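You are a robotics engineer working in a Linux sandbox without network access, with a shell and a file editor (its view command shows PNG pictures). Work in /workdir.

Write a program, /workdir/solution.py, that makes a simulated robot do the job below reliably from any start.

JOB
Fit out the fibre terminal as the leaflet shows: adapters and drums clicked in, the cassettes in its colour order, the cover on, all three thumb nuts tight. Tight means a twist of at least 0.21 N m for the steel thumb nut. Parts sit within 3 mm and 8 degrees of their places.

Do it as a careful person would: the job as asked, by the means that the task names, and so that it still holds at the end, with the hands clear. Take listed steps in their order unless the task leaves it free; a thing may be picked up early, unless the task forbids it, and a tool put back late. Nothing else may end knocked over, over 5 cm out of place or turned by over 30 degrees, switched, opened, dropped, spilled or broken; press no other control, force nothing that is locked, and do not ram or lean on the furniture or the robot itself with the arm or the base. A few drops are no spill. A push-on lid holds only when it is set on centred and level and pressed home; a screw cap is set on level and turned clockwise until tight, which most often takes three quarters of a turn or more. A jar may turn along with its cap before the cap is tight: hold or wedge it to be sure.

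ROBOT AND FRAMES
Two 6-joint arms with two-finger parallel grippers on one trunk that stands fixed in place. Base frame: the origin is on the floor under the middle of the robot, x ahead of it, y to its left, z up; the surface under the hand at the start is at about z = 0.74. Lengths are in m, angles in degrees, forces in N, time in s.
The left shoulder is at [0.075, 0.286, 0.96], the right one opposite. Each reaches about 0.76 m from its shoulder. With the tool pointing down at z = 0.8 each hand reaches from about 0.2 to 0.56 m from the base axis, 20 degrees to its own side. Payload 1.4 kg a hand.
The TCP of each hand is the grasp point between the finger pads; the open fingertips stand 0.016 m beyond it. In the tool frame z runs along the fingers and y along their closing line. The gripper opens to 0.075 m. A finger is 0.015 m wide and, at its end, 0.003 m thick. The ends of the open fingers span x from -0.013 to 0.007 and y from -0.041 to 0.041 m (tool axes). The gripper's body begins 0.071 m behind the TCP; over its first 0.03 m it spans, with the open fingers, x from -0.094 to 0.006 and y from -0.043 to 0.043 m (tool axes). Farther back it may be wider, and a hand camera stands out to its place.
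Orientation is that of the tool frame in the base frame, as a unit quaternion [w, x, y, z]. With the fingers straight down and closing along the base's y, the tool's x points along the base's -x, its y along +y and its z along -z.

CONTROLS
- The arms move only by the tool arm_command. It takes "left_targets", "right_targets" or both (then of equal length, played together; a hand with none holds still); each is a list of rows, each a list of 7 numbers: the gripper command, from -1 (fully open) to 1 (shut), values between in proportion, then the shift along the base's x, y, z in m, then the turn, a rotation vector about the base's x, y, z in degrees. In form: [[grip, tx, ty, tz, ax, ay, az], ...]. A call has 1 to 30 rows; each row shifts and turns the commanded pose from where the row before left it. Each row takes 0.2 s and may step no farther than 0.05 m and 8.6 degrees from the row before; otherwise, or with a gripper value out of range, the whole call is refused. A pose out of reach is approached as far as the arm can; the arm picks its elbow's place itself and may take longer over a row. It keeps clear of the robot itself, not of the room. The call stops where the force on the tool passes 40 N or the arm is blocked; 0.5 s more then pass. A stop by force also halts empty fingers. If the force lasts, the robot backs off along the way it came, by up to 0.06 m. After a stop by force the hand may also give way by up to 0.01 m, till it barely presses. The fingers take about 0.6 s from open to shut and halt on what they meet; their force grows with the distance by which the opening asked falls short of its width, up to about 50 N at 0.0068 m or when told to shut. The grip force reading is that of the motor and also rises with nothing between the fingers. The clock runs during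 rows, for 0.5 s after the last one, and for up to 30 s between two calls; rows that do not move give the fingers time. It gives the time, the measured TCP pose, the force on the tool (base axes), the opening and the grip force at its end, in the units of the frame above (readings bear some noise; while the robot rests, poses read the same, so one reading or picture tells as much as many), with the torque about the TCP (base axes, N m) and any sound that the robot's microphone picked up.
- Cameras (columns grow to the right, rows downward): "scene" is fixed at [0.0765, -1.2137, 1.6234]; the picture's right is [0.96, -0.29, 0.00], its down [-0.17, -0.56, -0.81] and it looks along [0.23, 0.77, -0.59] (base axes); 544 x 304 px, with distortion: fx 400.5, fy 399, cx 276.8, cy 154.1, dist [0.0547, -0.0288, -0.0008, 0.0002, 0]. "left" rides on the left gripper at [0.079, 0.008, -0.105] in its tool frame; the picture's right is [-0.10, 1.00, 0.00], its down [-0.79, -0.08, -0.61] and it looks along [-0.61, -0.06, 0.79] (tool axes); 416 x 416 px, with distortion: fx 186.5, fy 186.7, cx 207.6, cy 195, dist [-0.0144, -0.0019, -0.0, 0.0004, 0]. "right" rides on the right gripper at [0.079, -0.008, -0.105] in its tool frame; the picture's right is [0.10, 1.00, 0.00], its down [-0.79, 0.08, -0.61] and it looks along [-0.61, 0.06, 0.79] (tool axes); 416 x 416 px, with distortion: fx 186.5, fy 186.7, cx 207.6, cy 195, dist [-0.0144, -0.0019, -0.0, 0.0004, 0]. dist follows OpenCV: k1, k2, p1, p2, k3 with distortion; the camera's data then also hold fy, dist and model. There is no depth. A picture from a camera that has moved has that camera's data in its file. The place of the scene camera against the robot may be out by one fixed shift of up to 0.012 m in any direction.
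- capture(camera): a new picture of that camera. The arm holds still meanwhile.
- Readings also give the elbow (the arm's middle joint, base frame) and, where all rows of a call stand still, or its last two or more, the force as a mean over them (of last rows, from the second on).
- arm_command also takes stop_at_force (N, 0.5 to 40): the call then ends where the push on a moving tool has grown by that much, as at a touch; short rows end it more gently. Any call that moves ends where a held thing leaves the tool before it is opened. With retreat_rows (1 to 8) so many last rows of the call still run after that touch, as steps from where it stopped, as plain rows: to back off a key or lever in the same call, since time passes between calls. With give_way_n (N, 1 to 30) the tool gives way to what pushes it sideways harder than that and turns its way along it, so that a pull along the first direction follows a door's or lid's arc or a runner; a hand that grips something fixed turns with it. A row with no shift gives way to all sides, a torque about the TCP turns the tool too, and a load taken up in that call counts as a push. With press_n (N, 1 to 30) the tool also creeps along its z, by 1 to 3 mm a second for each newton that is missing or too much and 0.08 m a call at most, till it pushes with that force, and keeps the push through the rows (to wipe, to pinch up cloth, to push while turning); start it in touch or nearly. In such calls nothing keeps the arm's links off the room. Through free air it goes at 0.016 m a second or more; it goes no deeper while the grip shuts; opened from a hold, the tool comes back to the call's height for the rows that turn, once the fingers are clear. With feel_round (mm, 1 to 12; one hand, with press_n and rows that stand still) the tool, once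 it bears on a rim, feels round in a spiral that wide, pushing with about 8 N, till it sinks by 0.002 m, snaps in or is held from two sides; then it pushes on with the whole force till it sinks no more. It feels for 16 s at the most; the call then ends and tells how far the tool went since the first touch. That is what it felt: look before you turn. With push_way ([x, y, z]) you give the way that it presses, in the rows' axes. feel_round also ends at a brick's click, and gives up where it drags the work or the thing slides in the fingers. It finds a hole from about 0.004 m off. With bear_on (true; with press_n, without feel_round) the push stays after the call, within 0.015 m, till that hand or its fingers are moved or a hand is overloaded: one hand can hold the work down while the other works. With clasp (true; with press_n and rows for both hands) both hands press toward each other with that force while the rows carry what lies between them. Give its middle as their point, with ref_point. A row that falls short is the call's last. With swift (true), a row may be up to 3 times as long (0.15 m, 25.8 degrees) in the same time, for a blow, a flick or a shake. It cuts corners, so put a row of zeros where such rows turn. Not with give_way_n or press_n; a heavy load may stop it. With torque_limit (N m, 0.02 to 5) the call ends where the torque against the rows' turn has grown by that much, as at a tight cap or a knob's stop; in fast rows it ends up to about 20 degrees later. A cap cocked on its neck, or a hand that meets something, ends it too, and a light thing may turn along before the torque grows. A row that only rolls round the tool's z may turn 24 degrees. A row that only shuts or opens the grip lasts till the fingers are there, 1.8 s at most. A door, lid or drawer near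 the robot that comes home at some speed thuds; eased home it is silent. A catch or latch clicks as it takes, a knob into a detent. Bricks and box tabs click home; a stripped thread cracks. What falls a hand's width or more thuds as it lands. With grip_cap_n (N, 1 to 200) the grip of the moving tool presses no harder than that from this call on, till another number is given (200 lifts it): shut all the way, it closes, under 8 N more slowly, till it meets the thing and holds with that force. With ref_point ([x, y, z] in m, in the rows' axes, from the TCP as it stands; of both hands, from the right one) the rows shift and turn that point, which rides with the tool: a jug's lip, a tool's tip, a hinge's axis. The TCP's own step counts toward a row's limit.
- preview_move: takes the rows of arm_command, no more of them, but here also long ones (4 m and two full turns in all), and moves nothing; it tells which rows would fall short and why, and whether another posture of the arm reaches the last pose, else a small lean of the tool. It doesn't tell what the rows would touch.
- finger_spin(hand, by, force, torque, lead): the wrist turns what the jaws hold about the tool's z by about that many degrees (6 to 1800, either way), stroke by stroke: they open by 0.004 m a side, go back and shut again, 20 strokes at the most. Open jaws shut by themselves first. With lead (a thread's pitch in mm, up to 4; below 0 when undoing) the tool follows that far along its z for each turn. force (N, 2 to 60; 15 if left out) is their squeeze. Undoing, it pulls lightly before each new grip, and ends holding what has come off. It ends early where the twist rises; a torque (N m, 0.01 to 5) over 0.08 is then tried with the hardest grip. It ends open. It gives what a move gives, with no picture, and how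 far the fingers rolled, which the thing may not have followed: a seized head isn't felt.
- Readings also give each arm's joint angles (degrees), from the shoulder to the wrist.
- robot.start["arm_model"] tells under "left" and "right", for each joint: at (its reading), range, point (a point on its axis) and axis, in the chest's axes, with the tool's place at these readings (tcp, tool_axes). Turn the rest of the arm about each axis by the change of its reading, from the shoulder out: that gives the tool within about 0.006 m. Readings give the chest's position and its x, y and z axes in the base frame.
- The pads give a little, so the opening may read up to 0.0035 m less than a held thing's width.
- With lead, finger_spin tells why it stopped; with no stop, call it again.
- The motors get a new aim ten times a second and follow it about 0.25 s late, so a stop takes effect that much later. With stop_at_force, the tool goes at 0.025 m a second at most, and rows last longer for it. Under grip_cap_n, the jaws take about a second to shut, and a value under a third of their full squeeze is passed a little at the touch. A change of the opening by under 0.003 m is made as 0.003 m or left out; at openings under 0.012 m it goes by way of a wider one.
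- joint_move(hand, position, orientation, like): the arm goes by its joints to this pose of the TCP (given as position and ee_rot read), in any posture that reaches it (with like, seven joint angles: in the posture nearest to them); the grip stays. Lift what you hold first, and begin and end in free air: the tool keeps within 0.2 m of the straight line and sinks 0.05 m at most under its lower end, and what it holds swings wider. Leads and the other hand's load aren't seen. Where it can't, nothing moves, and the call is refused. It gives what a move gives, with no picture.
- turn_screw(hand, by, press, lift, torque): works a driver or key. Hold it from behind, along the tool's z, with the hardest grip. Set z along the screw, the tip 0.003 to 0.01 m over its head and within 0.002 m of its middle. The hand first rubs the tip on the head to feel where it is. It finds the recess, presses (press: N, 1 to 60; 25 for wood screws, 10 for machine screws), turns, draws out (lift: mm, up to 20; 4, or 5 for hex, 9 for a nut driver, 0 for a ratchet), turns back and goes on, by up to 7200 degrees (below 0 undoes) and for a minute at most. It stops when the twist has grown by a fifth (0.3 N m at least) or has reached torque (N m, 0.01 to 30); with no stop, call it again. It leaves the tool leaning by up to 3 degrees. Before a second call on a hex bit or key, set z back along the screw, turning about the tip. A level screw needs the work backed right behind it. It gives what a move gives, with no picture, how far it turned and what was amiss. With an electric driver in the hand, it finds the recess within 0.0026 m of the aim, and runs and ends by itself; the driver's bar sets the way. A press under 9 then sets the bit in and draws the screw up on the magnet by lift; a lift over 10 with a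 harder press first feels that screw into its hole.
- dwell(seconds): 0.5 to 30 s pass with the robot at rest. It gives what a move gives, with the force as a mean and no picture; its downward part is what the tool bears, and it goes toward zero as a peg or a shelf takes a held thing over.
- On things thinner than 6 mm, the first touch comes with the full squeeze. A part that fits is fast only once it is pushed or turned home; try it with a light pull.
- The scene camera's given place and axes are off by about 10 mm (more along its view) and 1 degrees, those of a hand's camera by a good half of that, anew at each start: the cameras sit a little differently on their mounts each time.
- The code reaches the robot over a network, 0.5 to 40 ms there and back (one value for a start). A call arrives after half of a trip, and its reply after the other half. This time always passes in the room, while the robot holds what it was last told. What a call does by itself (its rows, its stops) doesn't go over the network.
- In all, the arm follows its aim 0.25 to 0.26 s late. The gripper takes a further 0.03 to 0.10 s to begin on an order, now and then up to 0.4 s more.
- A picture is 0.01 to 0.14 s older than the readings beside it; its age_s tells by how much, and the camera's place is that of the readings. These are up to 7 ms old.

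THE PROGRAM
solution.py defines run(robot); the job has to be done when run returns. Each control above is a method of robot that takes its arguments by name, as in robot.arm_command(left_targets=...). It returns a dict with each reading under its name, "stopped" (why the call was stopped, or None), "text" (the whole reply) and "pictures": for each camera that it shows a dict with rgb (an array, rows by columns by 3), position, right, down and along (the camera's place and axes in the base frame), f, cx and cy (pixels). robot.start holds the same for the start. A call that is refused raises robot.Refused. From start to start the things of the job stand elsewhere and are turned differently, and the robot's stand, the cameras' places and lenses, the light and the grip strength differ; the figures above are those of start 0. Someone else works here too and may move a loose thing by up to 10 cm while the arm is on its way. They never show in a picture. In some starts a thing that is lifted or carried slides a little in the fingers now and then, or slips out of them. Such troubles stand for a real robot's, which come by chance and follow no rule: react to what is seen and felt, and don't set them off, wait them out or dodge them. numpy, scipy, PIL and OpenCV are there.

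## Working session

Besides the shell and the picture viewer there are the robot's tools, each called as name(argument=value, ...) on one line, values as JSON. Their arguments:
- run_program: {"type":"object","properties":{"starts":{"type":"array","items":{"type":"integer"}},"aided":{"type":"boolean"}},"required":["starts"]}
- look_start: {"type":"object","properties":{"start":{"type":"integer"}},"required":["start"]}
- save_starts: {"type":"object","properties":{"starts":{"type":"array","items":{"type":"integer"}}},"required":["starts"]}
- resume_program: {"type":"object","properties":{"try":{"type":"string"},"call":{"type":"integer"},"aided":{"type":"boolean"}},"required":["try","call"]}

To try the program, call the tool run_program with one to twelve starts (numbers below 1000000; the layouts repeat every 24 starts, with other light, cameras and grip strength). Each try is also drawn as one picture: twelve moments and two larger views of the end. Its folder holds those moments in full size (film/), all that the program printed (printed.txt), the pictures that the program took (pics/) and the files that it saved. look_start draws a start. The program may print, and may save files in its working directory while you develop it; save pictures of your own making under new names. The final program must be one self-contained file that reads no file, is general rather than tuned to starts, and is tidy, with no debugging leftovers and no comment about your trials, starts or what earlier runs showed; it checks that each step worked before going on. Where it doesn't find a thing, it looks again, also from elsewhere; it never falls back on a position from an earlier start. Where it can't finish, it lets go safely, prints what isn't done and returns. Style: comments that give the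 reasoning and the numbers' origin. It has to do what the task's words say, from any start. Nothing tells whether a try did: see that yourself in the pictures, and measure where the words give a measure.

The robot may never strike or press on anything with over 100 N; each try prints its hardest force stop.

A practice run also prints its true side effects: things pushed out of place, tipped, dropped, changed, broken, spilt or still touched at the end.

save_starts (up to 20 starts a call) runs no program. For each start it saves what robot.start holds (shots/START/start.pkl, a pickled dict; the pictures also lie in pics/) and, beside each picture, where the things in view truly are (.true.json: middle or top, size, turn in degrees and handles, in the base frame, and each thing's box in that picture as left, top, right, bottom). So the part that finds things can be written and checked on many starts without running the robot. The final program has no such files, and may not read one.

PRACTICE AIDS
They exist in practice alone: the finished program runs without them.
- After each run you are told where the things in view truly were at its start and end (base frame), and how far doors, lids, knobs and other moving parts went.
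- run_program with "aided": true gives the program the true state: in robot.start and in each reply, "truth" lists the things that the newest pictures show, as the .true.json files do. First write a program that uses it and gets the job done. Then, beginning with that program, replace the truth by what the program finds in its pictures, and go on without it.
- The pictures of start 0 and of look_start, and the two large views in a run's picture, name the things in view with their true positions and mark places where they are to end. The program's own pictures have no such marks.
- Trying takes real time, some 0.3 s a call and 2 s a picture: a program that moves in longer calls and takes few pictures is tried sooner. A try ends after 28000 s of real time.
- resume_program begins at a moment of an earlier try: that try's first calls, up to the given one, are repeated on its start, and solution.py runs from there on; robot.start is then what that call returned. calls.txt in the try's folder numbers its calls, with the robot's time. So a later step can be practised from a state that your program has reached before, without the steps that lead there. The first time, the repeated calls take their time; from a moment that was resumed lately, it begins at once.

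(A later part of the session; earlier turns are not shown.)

```bash
cd /workdir; cat src/h_plan.py
```

```text
# ---------------------------------------------------------------- planning
#
# Ways to do a thing are compared by cost. One unit is about what ten degrees of
# tilt, 10 mm less leeway or 1.5 mm less room add to the risk.

STAGING, CLEARING = 5.0, 6.0  # costs of putting a part down on the way, and of moving another aside
SPARE = 7  # leeway that fitting needs: the two arms see a place up to so many mm apart


def effort(arm, hold, tools, spare=0.0):
    """Cost of these tool poses for the arm alone; infinite with less than spare leeway."""
    leeway = arm.access(tools) - spare
    cost = abs(hold.tilt - 8) / 10 + 1.5 * hold.rough + np.maximum(20 - leeway, 0) / 10
    return np.where(leeway > 0, cost, np.inf)


def crowding(room):
    return np.where(room > 0, 0.7 * np.maximum(4 - room, 0), np.inf)


def over_stroke(costs):
    """A nut needs strokes of 60 degrees about a heading, and is sooner done with 120."""
    def worst(steps):
        return np.max([np.roll(costs, i, -1) for i in range(-steps, steps + 1)], 0)

    return np.minimum(worst(2) + 1.5, worst(4))


def pinches(thing, mount):
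    """Holds on a fallen part, each with a cost. All have the jaws nearly square to two of its faces.

    The part is let go at another tilt, which turns it towards upright; from there it has
    to right itself, or be taken again. The less it leans and the less it falls, the better;
    well beyond a right angle it only falls back on its head.
    """
    kind, R = thing.kind, thing.lie[:3, :3]
    body = (kind.skin[0] - kind.middle) @ R.T
    centre = apply(thing.lie, kind.middle)[2]
    floor = thing.ground - thing.pose[2, 3]
    tilts = np.arange(-63, 50, 7)
    turns = pointing(0, tilts * DEG)
    tips = (FINGERTIPS @ turns.transpose(0, 2, 1))[..., 2].min(1)
    hand = hand_points(WIDEST, mount)
    hand = hand[hand[:, 2] < 0]
    margin = 4 + 0.04 * np.linalg.norm(hand - TIP[:3, 3], axis=1)
    least = tips - ((hand @ turns.transpose(0, 2, 1))[..., 2] - margin).min(1)
    for heading in range(0, 360, 10):
        across = rot(2, heading * DEG)[:, 1]
        faces = abs(across @ R)
        skew = np.arccos(min(max(np.hypot(*faces[:2]), faces[2]) if kind.round else faces.max(), 1)) / DEG
        width = np.ptp(body @ across) + 1
        if skew > 22 or width > 64:
            continue
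        for tilt, depth in itertools.product((-24, -12, 0, 12, 24, 36, 46), (7, 1)):
            hold = Hold(width, max(centre - depth, floor + 0.5), tilt, [heading])
            hold.slack = np.clip(width - 6, 4, 11)
            part = inverse(hold.poses[0]) @ thing.lie
            lean = np.arccos(np.clip(turns[:, 2] @ part[:3, 2], -1, 1)) / DEG
            hang = np.maximum(tips - (apply(part, kind.skin[0]) @ turns[:, 2].T).min(0), 0)
            costs = lean / 12 + 5 * (lean > 106) + np.maximum(least - hang, 0) / 12 + abs(tilts - 8) / 40
            i = costs.argmin()
            hold.release = Hold(width, max(least[i], hang[i]) + 2, tilts[i], kind.holds[0].headings / DEG)
            yield hold, costs[i] + skew / 8 + (depth < 5)


class Job(Handling):
    """Decides, again after every action, what brings the leaflet's next step nearer."""

    def __init__(self, robot):
        super().__init__(robot)
        self.steps = leaflet_steps()
        self.fitters = {}  # kinds that only these arms can get hold of
        self.errand = None  # a part that the housing has made way for, and the housing as it stood
        self.refusal = robot.Refused
        self.leniency = defaultdict(int)  # degrees of tilt beyond a kind's steepest, where nothing else helps
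        self.misfits = defaultdict(int)  # failed fittings by seat, arm and hold, where the housing now stands
        self.searches = 0
        self.unrest, self.chance = 0, np.random.default_rng(0)

    def varied(self, costs):
        """After setbacks the costs get a random share, so that the same attempt is not repeated."""
        return costs + 0.8 * min(self.unrest, 4) * self.chance.random(np.shape(costs))

    def open_steps(self):
        steps = [[seat for seat in step if not seat.fast] for step in self.steps]
        return [step for step in steps if step]

    # ---- grips

    def rated(self, arm, tools, opening, costs, own=None, ignored=()):
        """These costs with those of the hand's surroundings, and the loose things in its way."""
        costs, good, blockers = costs.copy(), np.flatnonzero(np.isfinite(costs)), defaultdict(list)
        movable = [thing for thing in self.loose if thing is not own and thing not in ignored]
        room = self.clearance(arm, tools[good], opening, self.obstacles(*movable, *ignored), own)
        good, room = good[room > 0], room[room > 0]
        costs[np.setdiff1d(np.arange(len(costs)), good)] = np.inf
        for thing in movable:
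            if len(good) and apart(tools[good], thing.pose).min() < thing.kind.radius + 150:
                free = self.clearance(arm, tools[good], opening, [thing], own)
                room = np.where(free > 0, np.minimum(room, free), room)
                for i in good[free <= 0]:
                    blockers[i].append(thing)
                    costs[i] += CLEARING
        costs[good] += crowding(room)
        return costs, blockers

    def grips(self, holds, pose, gape, own=None, spare=0.0, strokes=False, ignored=()):
        """The best grip for each arm and hold on a part at this pose, the cheapest first."""
        found = []
        for arm, hold in itertools.product(self.arms, holds):
            tools = pose @ hold.poses
            costs = effort(arm, hold, tools, spare)
            costs, blockers = self.rated(arm, tools, min(hold.width + gape, WIDEST), costs, own, ignored)
            costs = over_stroke(costs) if strokes else costs
            costs = self.varied(costs + abs(backward(arm.shoulder, tools)[0][:, 5]) / (120 * DEG))
            i = costs.argmin()
            if np.isfinite(costs[i]):
                found.append(Grip(costs[i], arm, hold, hold.headings[i], blockers[i]))
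        return sorted(found, key=lambda grip: grip.cost)

    def picks(self, thing):
        if not thing.fallen:
            return self.grips(thing.kind.holds, thing.pose, GAPE, thing)
        costs = dict(pinches(thing, self.arms[0].mount))
        picks = [grip._replace(cost=grip.cost / 2 + costs[grip.hold])
                 for grip in self.grips(costs, thing.pose, GAPE, thing)]
        return sorted(picks, key=lambda grip: grip.cost)[:4]

    def fitting_holds(self, kind):
        return [hold for hold in kind.holds if not hold.rough and hold.tilt <= kind.steepest + self.leniency[kind]]

    def fits(self, seat):
        fits = self.grips(self.fitting_holds(seat.kind), self.place_of(seat, 0), RELEASE,
                          spare=SPARE, strokes=seat.kind is NUT, ignored=[seat.thing])
        tried = [(fit, self.misfits[seat, fit.arm, fit.hold]) for fit in fits]
        return sorted((fit._replace(cost=fit.cost + 2.5 * n) for fit, n in tried if n < 3), key=lambda fit: fit.cost)

    # ---- moving parts about

    def free_spots(self, thing, keep_clear=()):
        """Poses on the table with room for a part, and a cost for being tight, far or near the edge."""
        kind = thing.kind
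        yaws = [0] if kind.round else np.arange(0, 180, 22.5) * DEG
        spots = flat(*mesh(np.arange(self.table[0][0] + 30, 640, 25), span(620, 25), yaws))
        spots = spots[self.on_table(kind, spots) > (-20 if kind is COVER else 15)]
        for old in thing.former + [thing.pose] * (not thing.held):
            turn = abs(wrapped(yaw_of(spots) - yaw_of(old), np.pi)) * (not kind.round)
            spots = spots[(apart(spots, old) > 30) | (turn > 15 * DEG)]
        room = np.full(len(spots), 80.0)
        for other in self.obstacles(thing) + list(keep_clear):
            room = np.minimum(room, other.gap(kind, spots))
            spots, room = spots[room > 14], room[room > 14]
        brink = kind.small * np.maximum(60 - self.on_table(kind, spots), 0) / 25  # if dropped, it may roll off
        return spots, self.varied(np.maximum(45 - room, 0) / 12 + brink + apart(spots, thing.pose) / 400)

    def best_spot(self, thing, picks, fits, keep_clear=()):
        """The cheapest (cost, pick, pose) to put a part down so that one of the fits can follow, or
        at least so that their arm can fetch it. Without fits, either arm should be able to."""
        spots, base = self.free_spots(thing, keep_clear)
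        own = [fit.arm for fit in fits] or self.arms
        nexts = [(fit.arm, fit.hold, fit.cost) for fit in fits]
        nexts += [(arm, hold, 2 * STAGING * bool(fits)) for arm in set(own) for hold in thing.kind.holds[1:len(TILTS)]]
        efforts, checked = {}, {}

        def hoped(arm, hold):
            if (arm, hold) not in efforts:
                efforts[arm, hold] = effort(arm, hold, spots[:, None] @ hold.poses, spare=8)
            return efforts[arm, hold].min(1)

        def actual(arm, hold, i):
            if (arm, hold, i) not in checked:
                tools, opening = spots[i] @ hold.poses, hold.width + GAPE + 4
                costs, blockers = self.rated(arm, tools, opening, efforts[arm, hold][i], thing, [thing])
                costs[list(blockers)] = np.inf
                checked[arm, hold, i] = costs.min(), hold.headings[costs.argmin()]
            return checked[arm, hold, i]

        # Reach alone gives a least cost for all at once; the room for the hand is checked from the best on.
        firsts = np.array([pick.cost + base + hoped(pick.arm, pick.hold.release) for pick in picks])
        seconds = np.array([extra + hoped(arm, hold) for arm, hold, extra in nexts])
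        best = (np.inf, None, None)
        for _ in range(600 if len(spots) else 0):
            totals = firsts.min(0) + seconds.min(0)
            i = totals.argmin()
            if totals[i] >= best[0] - 0.3:
                break
            a, b = firsts[:, i].argmin(), seconds[:, i].argmin()
            cost, heading = actual(picks[a].arm, picks[a].hold.release, i)
            firsts[a, i] = picks[a].cost + base[i] + cost
            seconds[b, i] = nexts[b][2] + actual(*nexts[b][:2], i)[0]
            if firsts[a, i] + seconds[b, i] < best[0]:
                best = (firsts[a, i] + seconds[b, i], picks[a], spots[i] @ flat(0, 0, heading))
        return best

    def best_rake(self, thing):
        """The cheapest (cost, arm, tool, shift, blockers) to draw a part towards an arm."""
        kind, options = thing.kind, []
        # A tall part rolls over rather than slides, so it is only raked when it is far off.
        far = min(apart(thing.pose, frame(arm.shoulder)) for arm in self.arms) > 560
        for arm in self.arms if far or not kind.tall else ():
            home = (arm.shoulder - thing.pose[:3, 3]) * [1, 1, 0]
            heading, distance = np.arctan2(-home[1], -home[0]), np.linalg.norm(home)
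            points = apply(thing.pose, kind.handles)
            point = points[np.argmax(points @ home)]
            # A small part tips least if the fingers come over its far edge, and draw it straight.
            yaw, tilt, roll, over = mesh(heading + span(20, 20) * DEG, np.arange(10, 67, 8) * DEG,
                                         span(84, 28) * DEG, (0, 0.5, 1) if kind.small else [0])
            tools = frame(R=pointing(yaw, tilt, roll)) @ inverse(TIP)
            beyond = np.outer(over, -home / distance * kind.half.min())
            tools = moved(tools, point + beyond - np.outer(tip_height(tools), UP))
            awkward = tilt / DEG / 15 + 3 * kind.small * (1 - over)
            for turn, length in itertools.product(span(20 if kind.small else 60, 20) * DEG, (45, 90, 135)):
                shift = rot(2, turn) @ home * length / distance
                gain = min(distance - np.linalg.norm(home - shift), distance - 480)
                swept = self.trail(thing, point, shift)
                hit = [t for t in self.obstacles(thing) if t.hinders(kind, swept, 8)]
                edge = self.on_table(kind, swept)
                if gain < 15 or not set(hit) <= set(self.loose) or edge.min() < min(10, edge[0] - 4):
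                    continue
                leeway = np.minimum(arm.leeway(tools), arm.leeway(moved(tools, shift)))
                costs = np.where(leeway > 0, awkward + np.maximum(15 - leeway, 0) / 8, np.inf)
                costs[np.argsort(costs)[24:]] = np.inf
                blockers = defaultdict(list)
                for share in (0, 0.5, 1):
                    costs, more = self.rated(arm, raised(moved(tools, share * shift), 4), SHUT, costs, ignored=[thing])
                    for i, things in more.items():
                        blockers[i] += things
                i = costs.argmin()
                cost = costs[i] + CLEARING * len(hit) + max(40 - edge[-1], 0) / 10 - gain / 25
                options.append((self.varied(cost), arm, tools[i], shift, hit + blockers[i]))
        return min(options, key=lambda option: option[0], default=(np.inf,) * 5)

    @staticmethod
    def trail(thing, point, shift):
        """Poses of a part that is drawn by a point: it trails behind like a cart."""
        poses, count = [thing.pose], int(np.linalg.norm(shift) / 9)
        for _ in range(count):
            lever = (point - poses[-1][:3, 3]) * [1, 1, 0]
            turn = np.cross(lever, shift / count)[2] / (lever @ lever + 0.6 * thing.kind.radius ** 2)
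            poses.append(frame(point + shift / count) @ flat(0, 0, turn) @ frame(-point) @ poses[-1])
            point = point + shift / count
        return np.array(poses)

    def transfer(self, thing, fits=(), keep_clear=(), waiting=()):
        """One action towards having the part at a better place. Those waiting for that
        are not moved for it in turn."""
        waiting = [thing, *waiting]
        if len(waiting) > 6:
            raise Trouble(f"too much is in the way of the {waiting[-1].kind.name}")
        picks = [pick for pick in self.picks(thing) if not set(waiting) & set(pick.blockers)]
        cost, pick, spot = self.best_spot(thing, picks, fits, keep_clear) if picks else (np.inf, None, None)
        if pick and not pick.blockers:
            DEV('PLAN stage', thing.kind.name, pick.arm.name, pick.hold.tilt, DEV.xyw(thing.pose), '->', DEV.xyw(spot), cost)  #dbg
            thing.former.append(thing.pose)
            self.errand = self.errand if self.errand and self.errand[0].kind is not thing.kind else None
            self.take(thing, pick)
            return self.put(pick.arm, spot)
        if picks and not pick and fits and not {pick.arm for pick in picks} & {fit.arm for fit in fits}:
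            # There is no room to pass it over, so the housing comes to an arm that can take it.
            self.fitters[thing.kind] = {pick.arm for pick in picks}
            return self.relocate()
        if thing.base:  # the housing is brought to where a capsule could be fitted at that place
            thing.former.append(thing.pose)
            if len(thing.former) > 2:
< truncated lines 267-398 >
...]) > 35:  # the housing itself has had to make way
                    return
            else:
                DEV('PLAN slide', grip.arm.name, grip.hold.tilt, count, len(ahead))  #dbg
                self.slide(grip, ahead[:count])
                if count == len(ahead):
                    return

    def best_slide(self, path, waiting):
        """The grip on the housing that serves best along the path, and for how many of its poses."""
        options = []
        for arm, hold in itertools.product(self.arms, BY_HANDLE if self.covered else HOUSING.holds):
            for heading, pose in zip(hold.headings, hold.poses):
                tools = path @ pose
                inside = [t for t in self.obstacles() if t.seat or self.housing in (t, t.base)]
                room = self.clearance(arm, tools[:1], hold.width + 20, inside)
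                costs = effort(arm, hold, tools, spare=8) + crowding(room)
                count = int(np.isfinite(costs).cumprod().sum())
                if count > 1:
                    costs, blockers = self.rated(arm, tools[:count], hold.width + 20, costs[:count], ignored=inside)
                    count = int(np.isfinite(costs).cumprod().sum())
                    count = min([i for i in blockers if i > 1] + [count])
                if count > 1 and not set(blockers[0] + blockers[1]) & set(waiting):
                    # A pull or push through the middle turns the housing least against the pads.
                    way = (path[count - 1] - path[0])[:2, 3]
                    lever = (tools[0] - path[0])[:2, 3]
                    skew = abs(lever[0] * way[1] - lever[1] * way[0]) / (np.linalg.norm(way) + 40)
                    cost = self.varied(costs[:count].mean() + skew / 50 + 8 * (1 - count / len(path)))
                    options.append((Grip(cost, arm, hold, heading, blockers[0] + blockers[1]), count))
        if not options:
            raise Trouble("the housing cannot be held")
        return min(options, key=lambda option: option[0].cost)

    # ---- missing parts

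    def find_lost(self):
        if self.housing_in_doubt:
            self.seek_housing(self.nearest_arm(self.housing.pose[:3, 3]))
            self.housing_in_doubt = False
        if self.lost:
            thing, self.lost, known = self.lost, None, len(self.things)
            self.look_for(thing.kind, thing.pose[:3, 3] * [1, 1, 0])
            if len(self.things) == known:  # unknown, it might be run into
                self.search(thing.kind)

    def look_for(self, kind, place):
        """Look round a place for a part, standing or else fallen."""
        arm, shots, known = self.nearest_arm(place), [], sum(t.kind is kind for t in self.things)
        for turn in (0, 60, -60):
            shots.append(self.look_at(arm, place, 245, turn))
            self.take_stock(shots[-1:], close=True)
            if sum(t.kind is kind for t in self.things) > known:
                return self.tumbled.discard(kind)
        studs = [seat for seat in self.open_steps()[0] if seat.kind is kind is NUT]
        if kind is COVER or any(self.holds_nut(seat, shots) for seat in studs):
            return
        pose = self.hunt(kind, place, shots)
        if pose is not None:
            self.enter(kind, pose)

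    def holds_nut(self, seat, shots):
        """Whether a missing nut has stayed on this stud, where its colour does not give it away.
        Up to 0.6 of its edges are found on a bare stud, too."""
        if seat.thing:
            return False
        self.things.append(Thing(NUT, seat.pose))
        self.assign(seat, self.things[-1])
        if np.mean(sorted((self.seen_seated(shot, seat, 15) or [0])[0] for shot in shots)[1:]) < 0.63:
            self.forget(seat.thing)
        else:
            self.tumbled.discard(NUT)
        return bool(seat.thing)

    def enter(self, kind, pose):
        """Take note of a part that has been found after a fall. It may have fallen onto its seat."""
        thing, middle = Thing(kind, levelled(pose), proven=True), apply(pose, kind.middle)
        self.things.append(thing)
        self.tumbled.discard(kind)
        upright = pose[2, 2] > np.cos(15 * DEG)
        for seat in self.open_steps()[0]:
            x, y, z = apply(inverse(self.place_of(seat, 0)), middle) - kind.middle
            square = kind.round or abs(wrapped(yaw_of(pose) - yaw_of(self.housing.pose), np.pi)) < 8 * DEG
            there = np.hypot(x, y) < 3.5 and z < seat.depth + 4
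            if seat.kind is kind and not seat.thing and upright and square and there:
                return self.assign(seat, thing)
        thing.base = next((base for base in self.bases if base.kind.beyond(base.pose, middle) < 0), None)
        if thing.base or not upright:
            thing.pose = flat(*middle[:2], yaw_of(pose), apply(pose, kind.skin[0])[:, 2].max() - kind.height)
            thing.lie = inverse(thing.pose) @ pose

    def search(self, kind):
        """Look over the whole table for a part, and closer where something odd shows.
        After each third search in vain the housing is moved, as it may hide a small part."""
        shots, known = self.survey(), len(self.things)
        self.take_stock(shots)
        if len(self.things) == known and kind is not COVER:
            clues = self.clues(shots, kind)
            for clue in clues:  # the grey floor looks like steel, and the table's edges are known to 15 mm
                clue.keep_to(np.add(self.table[0], 15), np.add(self.table[1], -15))
            for point in self.suspects(clues, np.r_[np.mean(self.table, 0), 0], 640, 4):
                if len(self.things) == known:
                    self.look_for(kind, point * [1, 1, 0])
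        if len(self.things) == known:
            self.searches += 1
            if self.searches % 3 == 0 and kind.small:
                self.mirages = []
                rear = apply(self.housing.pose, HOUSING.corners)[:, 0].max()
                self.relocate(away_from=[Thing(NUT, flat(rear, self.housing.pose[1, 3]))])
            raise Trouble(f"the {kind.name} is not to be seen")

    # ---- the job

    def advance(self, seats):
        """One action for these seats, which may be fitted in any order."""
        self.find_lost()
        for thing in self.things:
            if thing.fallen:
                return self.transfer(thing)
        for seat in seats:
            if seat.thing:
                return self.secure(seat)
        if self.errand:
            wanted, place = self.errand
            near = [t for t in self.loose if t.kind is wanted.kind and apart(t.pose, wanted.pose) < 200]
            if near:
                return self.transfer(min(near, key=lambda t: apart(t.pose, wanted.pose)), keep_clear=[place])
            self.errand = None
        if seats[0].kind is COVER:  # once it is on, the housing is twice as high and hard to move
            if NUT in self.missing:
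                return self.search(NUT)
            margin = [Thing(HOUSING, moved(self.housing.pose, 35 * way)) for way in circle(4)]
            for thing in (thing for thing in self.loose if thing.kind is NUT):
                if self.housing.gap(NUT, thing.pose[None])[0] < 35 or not self.picks(thing):
                    return self.transfer(thing, keep_clear=margin)
        options, stray = [], []
        picks = {thing: self.picks(thing) for thing in self.loose if any(seat.kind is thing.kind for seat in seats)}
        if not picks:
            return self.search(seats[0].kind)
        for order, seat in enumerate(seats):
            fits = self.fits(seat)
            if seat.kind is COVER and not all(self.fits(nut) for nut in self.steps[-1]):
                continue
            for thing in picks:
                if thing.kind is seat.kind and fits:
                    stray.append((not picks[thing], fits[0].cost, thing, fits))
                    options += [(pick.cost + fit.cost + 0.3 * order, thing, pick, seat, fit, fits)
                                for pick, fit in itertools.product(picks[thing], fits)
                                if pick.arm is fit.arm and pick.hold is fit.hold]
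        if not stray:  # what is out of reach is drawn in first, or the housing might come to stand before it
            far = [thing for thing in picks if not picks[thing] and thing.kind is not COVER]
            return self.transfer(far[0]) if far else self.relocate()
        if not options:
            return self.transfer(*min(stray, key=lambda option: option[:2])[2:])
        cost, thing, pick, seat, fit, fits = min(options, key=lambda option: option[0])
        if cost > 7 and self.best_spot(thing, picks[thing], fits)[0] + STAGING < cost:
            return self.transfer(thing, fits)
        blockers = pick.blockers + fit.blockers
        if set(blockers) - {thing}:
            return self.transfer((set(blockers) - {thing}).pop(), keep_clear=[self.housing, thing], waiting=[thing])
        DEV('PLAN fit', seat.name, pick.arm.name, pick.hold.tilt, pick.cost, fit.cost)  #dbg
        self.take(thing, pick)
        self.misfits[seat, fit.arm, fit.hold] += 1
        (self.start_thread if seat.kind is NUT else self.fit)(seat, fit)
        self.misfits.clear()

    def secure(self, seat):
        """Press home a part that is on its seat but has not clicked or is not right down."""
        if seat.kind is NUT:
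            fits = [fit for fit in self.fits(seat) if not fit.blockers]
            if not fits:
                return self.relocate()
            self.misfits[seat, fits[0].arm, fits[0].hold] += 1
            self.screw(seat, fits[0])
            return self.misfits.clear()
        options = []
        for arm in self.arms:
            yaw, tilt = mesh(np.arange(0, 360, 15) * DEG, np.array([0, 8, 16, 24]) * DEG)
            tools = frame(R=pointing(yaw, tilt)) @ inverse(TIP)
            tools = seat.pose @ moved(tools, seat.kind.button - np.outer(tip_height(tools), UP))
            world = self.housing.pose @ tools
            leeway = arm.leeway(world)
            costs = np.where(leeway > 0, tilt / DEG / 10 + np.maximum(20 - leeway, 0) / 10, np.inf)
            costs = self.varied(self.rated(arm, raised(world, 3), SHUT, costs, ignored=[seat.thing])[0])
            options.append((costs.min(), arm, tools[costs.argmin()]))
        cost, arm, tool = min(options, key=lambda option: option[0])
        if not np.isfinite(cost):
            return self.relocate()
        seat.tries += 1
        clicked = self.poke(seat, arm, tool)
        # A part that is right down and has borne the hardest push twice cannot click any more.
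        seat.fast = seat.fast and (clicked or seat.tries > 1)

    def recover(self):
        """Put down whatever is held. What is caught stays where it is, or it would lift the housing."""
        for arm in (arm for arm in self.arms if not arm.thing and arm.asked == SHUT):
            arm.jaws(arm.opening + GAPE)  # they may have caught something
        for arm in (arm for arm in self.arms if arm.thing):
            if arm.opening < arm.hold.width - 7:
                self.dropped(arm)
            thing, seat, self.engaged = arm.thing, self.engaged, None
            if seat and thing.kind is NUT and self.on_stud(seat, arm):  # it may have taken its thread
                return self.let_go(arm, seat)
            if arm.load[2, 3] < OVER_POSTS - 10:
                start = arm.goal = arm.tool
                with contextlib.suppress(Stopped):
                    arm.line(raised(start, 17))
                DEV('test lift', arm.tool[2, 3] - start[2, 3])  #dbg
                if arm.tool[2, 3] - start[2, 3] < 7:
                    arm.line(start)
                    self.let_go(arm, seat)
                    return None if seat else self.lose_sight(thing, tumbled=True)
            spot = self.best_spot(thing, [Grip(0, arm, arm.hold, 0, [])], ())[2]
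            self.put(arm, self.taken_from if spot is None else spot)

    def get_bearings(self):
        """Map the table and all that is loose on it, with a second round if something is missing or doubtful."""
        if self.table:
            self.seek_housing(self.nearest_arm(self.housing.pose[:3, 3]))
        else:
            self.calibrate()
        shots = self.survey()
        standing = [thing for thing in self.loose if not thing.fallen]
        self.things = [thing for thing in self.things if thing not in standing]
        self.map_table(shots)
        self.take_stock(shots, least=0.35)
        if self.missing:
            self.take_stock(shots + self.survey())
        # A big part that has not shown this time is still likeliest to be where it was.
        self.things += [thing for thing in standing if not thing.kind.small and thing.kind in self.missing]

    def attempt(self, action):
        """Whether the action went through without a setback. A picture with nothing
        usable in it is one too: it ends in an empty selection or a singular fit."""
        try:
            action()
            return True
        except (Trouble, self.refusal, ValueError, IndexError, cv2.error) as trouble:
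            isinstance(trouble, (Trouble, self.refusal)) or DEV.crash()  #dbg
            print("Setback:", trouble)
            DEV('TROUBLE', trouble)  #dbg
            self.unrest += 1
            return False
        except Exception:  #dbg
            DEV.crash()  #dbg
            self.unrest += 1  #dbg

    def work(self):
        """Go on till all is done, or till 30 actions or 25 minutes have brought no part home.
        One part takes some 2 minutes, and 10 if the housing has to be moved for it."""
        if not any(self.attempt(self.get_bearings) for _ in range(3)):
            return
        idle, done, since = 0, 0, self.time
        while self.open_steps() and idle < 30 and self.time < since + 25 * 60:
            if self.attempt(self.recover):
                # When nothing has worked for long, the map itself may be wrong.
                stale = idle in (12, 22) and self.unrest > 8
                self.attempt(self.get_bearings if stale else lambda: self.advance(self.open_steps()[0]))
            count = sum(seat.fast for step in self.steps for seat in step)
            idle, self.unrest = idle + 1, self.unrest + 0.5 * (idle > 6)
            if count > done:
                idle, done, since, self.unrest, self.housing.former = 0, count, self.time, 0, []

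    def finish(self):
        """Leave nothing in the hands, and both of them clear of the work."""
        any(self.attempt(self.recover) for _ in range(3))
        for arm in self.arms:
            any(self.attempt(lambda: self.park(arm)) for _ in range(2))


def run(robot):
    robot = DEV.watch(robot)  #dbg
    job = Job(robot)
    DEV.job(job)  #dbg
    try:
        job.work()
    finally:
        job.finish()
    left = [seat.name for step in job.open_steps() for seat in step]
    print("Not done: " + ", ".join(left) if left else "The terminal is fitted out.")
    DEV.save()  #dbg
```

```bash
cd /workdir; sed -n 288,360p src/g_hands.py; echo -------; sed -n 262,402p src/h_plan.py
```

```text
            return self.over(seat, grip, seat.depth + height) @ frame([aside, 0, 0])

        grip.arm.settle(tool(6), tries=2)
        self.observe(grip.arm, 5)
        grip.arm.settle(tool(5), tries=2)
        self.engaged = seat
        grip.arm.touch(tool(-3), 2 if seat.kind is NUT else 3)
        DEV('landed', DEV.six(self.offset(seat, grip)), 'depth', seat.depth)  #dbg

    def fit(self, seat, grip):
        """Bring the held part to its seat, ease it into the guides, and press it home."""
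        arm = grip.arm

        def height():
            return self.offset(seat, grip)[2]

        self.bring(seat, grip)
        for i, aside in enumerate(ASIDES):
            # Pictures misjudge heights by up to 3 mm, so a part that stays a little high is given credit.
            entered = max(seat.depth - 5.5, 2.5) + 0.7 * min(i, 2)
            self.land(seat, grip, aside)
            for force, sense in ((1.5, 1), (2.2, -1), (2.9, 1)):
                if height() > entered:
                    tool = self.over(seat, grip, min(height(), seat.depth) - 3) @ frame([aside, 0, 0])
                    self.wiggle(arm, tool, force, sense)
                    DEV('wiggled', DEV.six(self.offset(seat, grip)))  #dbg
            if height() <= entered:
                # So far down, a part is either in its guides or 9 mm or more beside them.
                self.observe(arm, 2.5)
                DEV('inside', DEV.six(self.offset(seat, grip)))  #dbg
                if height() <= entered + 1.5 and np.hypot(*self.offset(seat, grip)[:2]) < 6.5:
                    break
        else:
            raise Trouble(f"the {seat.name} does not enter its guides")
        # The guides now tell the part's place better than any picture.
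        middle = apply(self.place_of(seat, grip.heading), height() * UP)
        arm.grip = inverse(arm.tool) @ frame(middle, arm.load[:3, :3])
        arm.touch(self.over(seat, grip))
        if height() > 3.5 and seat.push:
            self.wiggle(arm, self.over(seat, grip, -4), 2.5, 1)
        clicked = self.press(arm, self.over(seat, grip), seat.push)
        self.let_go(arm, seat)
        self.inspect(arm, seat)
        seat.fast = seat.fast and clicked

    def wiggle(self, arm, tool, force, sense):
        """Push down with 3 N while a sideways force goes round twice and the part turns a
        little to and fro. This overcomes friction, and the guides' bevels do the rest."""
        centre = frame((tool @ arm.grip)[:3, 3])
        aims = []
        for i, way in enumerate(np.tile(circle(6)[::sense], (2, 1))):
            turn = 0 if arm.thing.kind.round else np.sin(i * np.pi / 2) * min(1.5 * DEG, 1.5 / arm.thing.kind.radius)
            aims.append(arm.aim_for(centre @ flat(0, 0, turn) @ inverse(centre) @ tool, force * way - 3 * UP))
        arm.goal = tool
        arm.play(aims + [arm.aim_for(tool, -3 * UP)])

    def press(self, arm, tool, push):
        """Press with the given force or, without one, harder and harder till it clicks."""
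        arm.heard, arm.goal = "", tool
        try:
            for force in [push] if push else (15, 21, 26, 30, 34, 37):
                arm.line(tool, force, stride=12)
                DEV('push', force, (arm.tool - tool)[:3, 3], arm.force, arm.heard)  #dbg
                if "snap" in arm.heard:
                    break
            arm.line(tool, 1.5, stride=25)
        except Trouble:
            DEV('press stopped', sys.exc_info()[1], arm.heard)  #dbg
            if arm.thing and arm.opening < arm.hold.width - 7:
                self.dropped(arm)
        return bool(push) or "snap" in arm.heard

    def on_seat(self, shot, seat):
-------
            self.fitters[thing.kind] = {pick.arm for pick in picks}
            return self.relocate()
        if thing.base:  # the housing is brought to where a capsule could be fitted at that place
            thing.former.append(thing.pose)
            if len(thing.former) > 2:
                self.disbelieve(thing, "cannot be got hold of")
            if thing.base is not self.housing:  # it comes along with the cover, and is sought anew
                self.forget(thing)
                return self.transfer(thing.base)
            x, y, _ = (inverse(self.housing.pose) @ thing.pose)[:3, 3]
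            return self.relocate(steps=[[Seat("fallen part", CAPSULE, x, y, RIM, RIM)]])
        cost, arm, tool, shift, blockers = self.best_rake(thing)
        if np.isfinite(cost) and not blockers and (thing.fallen or thing.pose[2, 3] < 2):
            DEV('PLAN rake', thing.kind.name, arm.name, DEV.xyw(thing.pose), shift, DEV.xyw(tool)[4], cost)  #dbg
            return self.rake(thing, arm, tool, shift)
        blockers = pick.blockers if pick else [t for t in blockers if t not in waiting] if np.isfinite(cost) else []
        if blockers:
            way = [Thing(thing.kind, moved(thing.pose, share * (0 if pick else shift))) for share in (0, 0.5, 1)]
            return self.transfer(blockers[0], (), [*keep_clear, *way], waiting)
        home = (min(SHOULDERS.values(), key=lambda s: abs(s[1] - thing.pose[1, 3])) - thing.pose[:3, 3]) * [1, 1, 0]
        home /= np.linalg.norm(home)
        way = [Thing(thing.kind, moved(thing.pose, home * length)) for length in (0, 60, 120, 180)]
        if min(t.gap(HOUSING, self.housing.pose[None])[0] for t in way) > 70:
            # A big part is no mirage, but a small one that waits for it may be.
            self.disbelieve(max(waiting, key=lambda t: t.kind.small), "is out of reach")
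        self.errand = (thing, Thing(HOUSING, self.housing.pose))
        self.relocate(away_from=way, waiting=waiting)

    # ---- moving the housing

    def seat_costs(self, seat, poses):
        """Cost of fitting a seat with the housing at each pose, with leeway to spare."""
        seats = list(itertools.chain(*self.steps))
        seats = seats[:seats.index(seat)] if seat in seats else []
        around_it = [Thing(HOUSING, np.eye(4))] + [Thing(other.kind, other.pose) for other in seats]
        best = np.full(len(poses), np.inf)
        for arm, hold in itertools.product(self.fitters.get(seat.kind, self.arms), self.fitting_holds(seat.kind)):
            tools = seat.pose @ hold.poses
            crowded = crowding(self.clearance(arm, tools, hold.width + RELEASE, around_it) - 0.3)
            # A part on the other arm's side has to be passed over, which for the cover takes much room.
            if all(t.pose[1, 3] * arm.side < -130 for t in self.loose if t.kind is seat.kind):
                crowded += STAGING * (3 if seat.kind is COVER else 0.7)
            near = np.flatnonzero(apart(poses @ seat.pose, frame(arm.shoulder)) < 540 + 3.5 * hold.tilt)
            for part in np.array_split(near, len(near) // 500 + 1):
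                costs = np.full((len(part), len(tools)), np.inf)
                usable = np.isfinite(crowded)
                costs[:, usable] = effort(arm, hold, poses[part, None] @ tools[usable], 2 * SPARE) + crowded[usable]
                best[part] = np.minimum(best[part], (over_stroke(costs) if seat.kind is NUT else costs).min(1))
        return best

    def housing_paths(self, waiting):
        """Cheapest ways (mm) to slide the housing to the poses of a grid about its own.
        Loose things can be moved out of its way, unless they are waiting for it."""
        x, y, yaw = *self.housing.pose[:2, 3], yaw_of(self.housing.pose)
        xs, ys, yaws = x + span(200, 16), y + span(340, 20), yaw + np.arange(36) * 10 * DEG
        poses = flat(*np.meshgrid(xs, ys, yaws, indexing="ij"))
        overhang, present = -self.on_table(HOUSING, poses), -self.on_table(HOUSING, self.housing.pose)
        toll = np.where(overhang < max(15, present + 1), 1 + np.maximum(overhang - 15, 0) / 5, np.inf)
        for thing in self.fixtures + self.loose:
            now = thing.gap(HOUSING, self.housing.pose[None])[0]
            # The footprint repeats after half a turn.
            room = np.stack([thing.gap(HOUSING, row[:, :18].reshape(-1, 4, 4)).reshape(-1, 18) for row in poses])
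            room = np.tile(room, 2)
            fixed = thing in self.fixtures
            price = np.inf if fixed or thing in waiting else 25 if thing.kind is COVER else 6
            risk = np.maximum(30 - room, 0) / 30 + fixed * (np.maximum(20 - room, 0) / 4) ** 2
            toll += np.where(room < min(8 if fixed else 18, now - 1), price, risk)
        index = np.arange(toll.size).reshape(toll.shape)
        padded = np.pad(np.pad(index, ((1, 1), (1, 1), (0, 0)), "edge"), ((0, 0), (0, 0), (1, 1)), "wrap")
        links = []
        for i, j, k in itertools.product(range(3), repeat=3):
            to = padded[i:i + len(xs), j:j + len(ys), k:k + len(yaws)]
            cost = (1 + np.linalg.norm(np.multiply([i - 1, j - 1, k - 1], [16, 20, 26]))) * toll.ravel()[to]
            good = np.isfinite(cost + toll) & (to != index)
            links.append(np.c_[cost[good], index[good], to[good]])
        cost, a, b = np.vstack(links).T
        start = index[len(xs) // 2, len(ys) // 2, 0]
        graph = csr_matrix((cost, (a, b)), (toll.size,) * 2)
        lengths, before = csgraph.dijkstra(graph, indices=start, return_predecessors=True)
        return poses.reshape(-1, 4, 4), lengths, before

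    def choose_place(self, poses, lengths, away_from, steps):
        """The pose for the housing that serves the most of the steps to come, soonest."""
        nodes = np.argsort(lengths)[:np.isfinite(lengths).sum()]
        nodes = np.r_[nodes[:6000], nodes[6000::5]]
        if away_from:
            room = np.min([thing.gap(HOUSING, poses[nodes]) for thing in away_from], 0)
            nodes = nodes[room > np.clip(room[0] + 40, 30, 75)]
        for old in self.housing.former:
            nodes = nodes[misplaced(poses[nodes], old) > 18]
        if len(steps) > 1 and steps[-2][0].kind is COVER:  # with the cover on, the walls cannot be held
            steps = steps[:-2] + [steps[-2] + steps[-1]]
        scores, alive = self.varied(lengths[nodes] / 80), np.arange(len(nodes))
        for n, step in enumerate(steps):
            if not len(alive):
                break
            costs = np.array([self.seat_costs(seat, poses[nodes[alive]]) for seat in step])
            served = np.isfinite(costs).all(0)
            if n == 0 and not away_from:
                in_part = np.isfinite(costs).any(0) & (step[0].kind is not COVER)
                scores[alive] += np.where(served, 0, np.where(in_part, 10, np.inf))
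            alive = alive[served]
            scores[alive] += costs[:, served].mean(0) / 4 - 2
        scores[alive] -= 4
        if not np.isfinite(scores).any():
            self.fitters.clear()
            for kind in {seat.kind for seat in steps[0] if not away_from}:
                self.leniency[kind] += 7
            raise Trouble("there is no better place for the housing")
        DEV('PLAN place', DEV.xyw(self.housing.pose), '->', DEV.xyw(poses[nodes[scores.argmin()]]), lengths[nodes[scores.argmin()]], 'all' * (scores.argmin() in alive), len(nodes))  #dbg
        return nodes[scores.argmin()]

    def relocate(self, away_from=None, steps=None, waiting=()):
        """Slide the housing to a better place, clearing the way and changing grips as needed."""
        for kind in self.missing:
            if not kind.small:  # unknown, it might be pushed off the table
                self.search(kind)
        self.housing.former.append(self.housing.pose)
        self.misfits.clear()
        poses, lengths, before = self.housing_paths(waiting)
        node = self.choose_place(poses, lengths, away_from, steps or self.open_steps())
        path = [node]
        while before[path[0]] >= 0:
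            path.insert(0, before[path[0]])
        path = poses[path]
        lane = [Thing(HOUSING, pose) for pose in path[::2]] + [Thing(HOUSING, path[-1])]
        for _ in range(16):
            path = path[misplaced(path, self.housing.pose).argmin():]
            ahead = np.array([self.housing.pose, *path[min(1, len(path) - 1):]])
            self.find_lost()
            hit = [t for t in self.loose if t not in waiting and t.hinders(HOUSING, ahead, 14)]
            if not hit:
                grip, count = self.best_slide(ahead, waiting)
                hit = grip.blockers
            if hit:
                self.transfer(hit[0], keep_clear=lane, waiting=[self.housing, *waiting])
                if misplaced(self.housing.pose, ahead[0]) > 35:  # the housing itself has had to make way
                    return
            else:
                DEV('PLAN slide', grip.arm.name, grip.hold.tilt, count, len(ahead))  #dbg
                self.slide(grip, ahead[:count])
```

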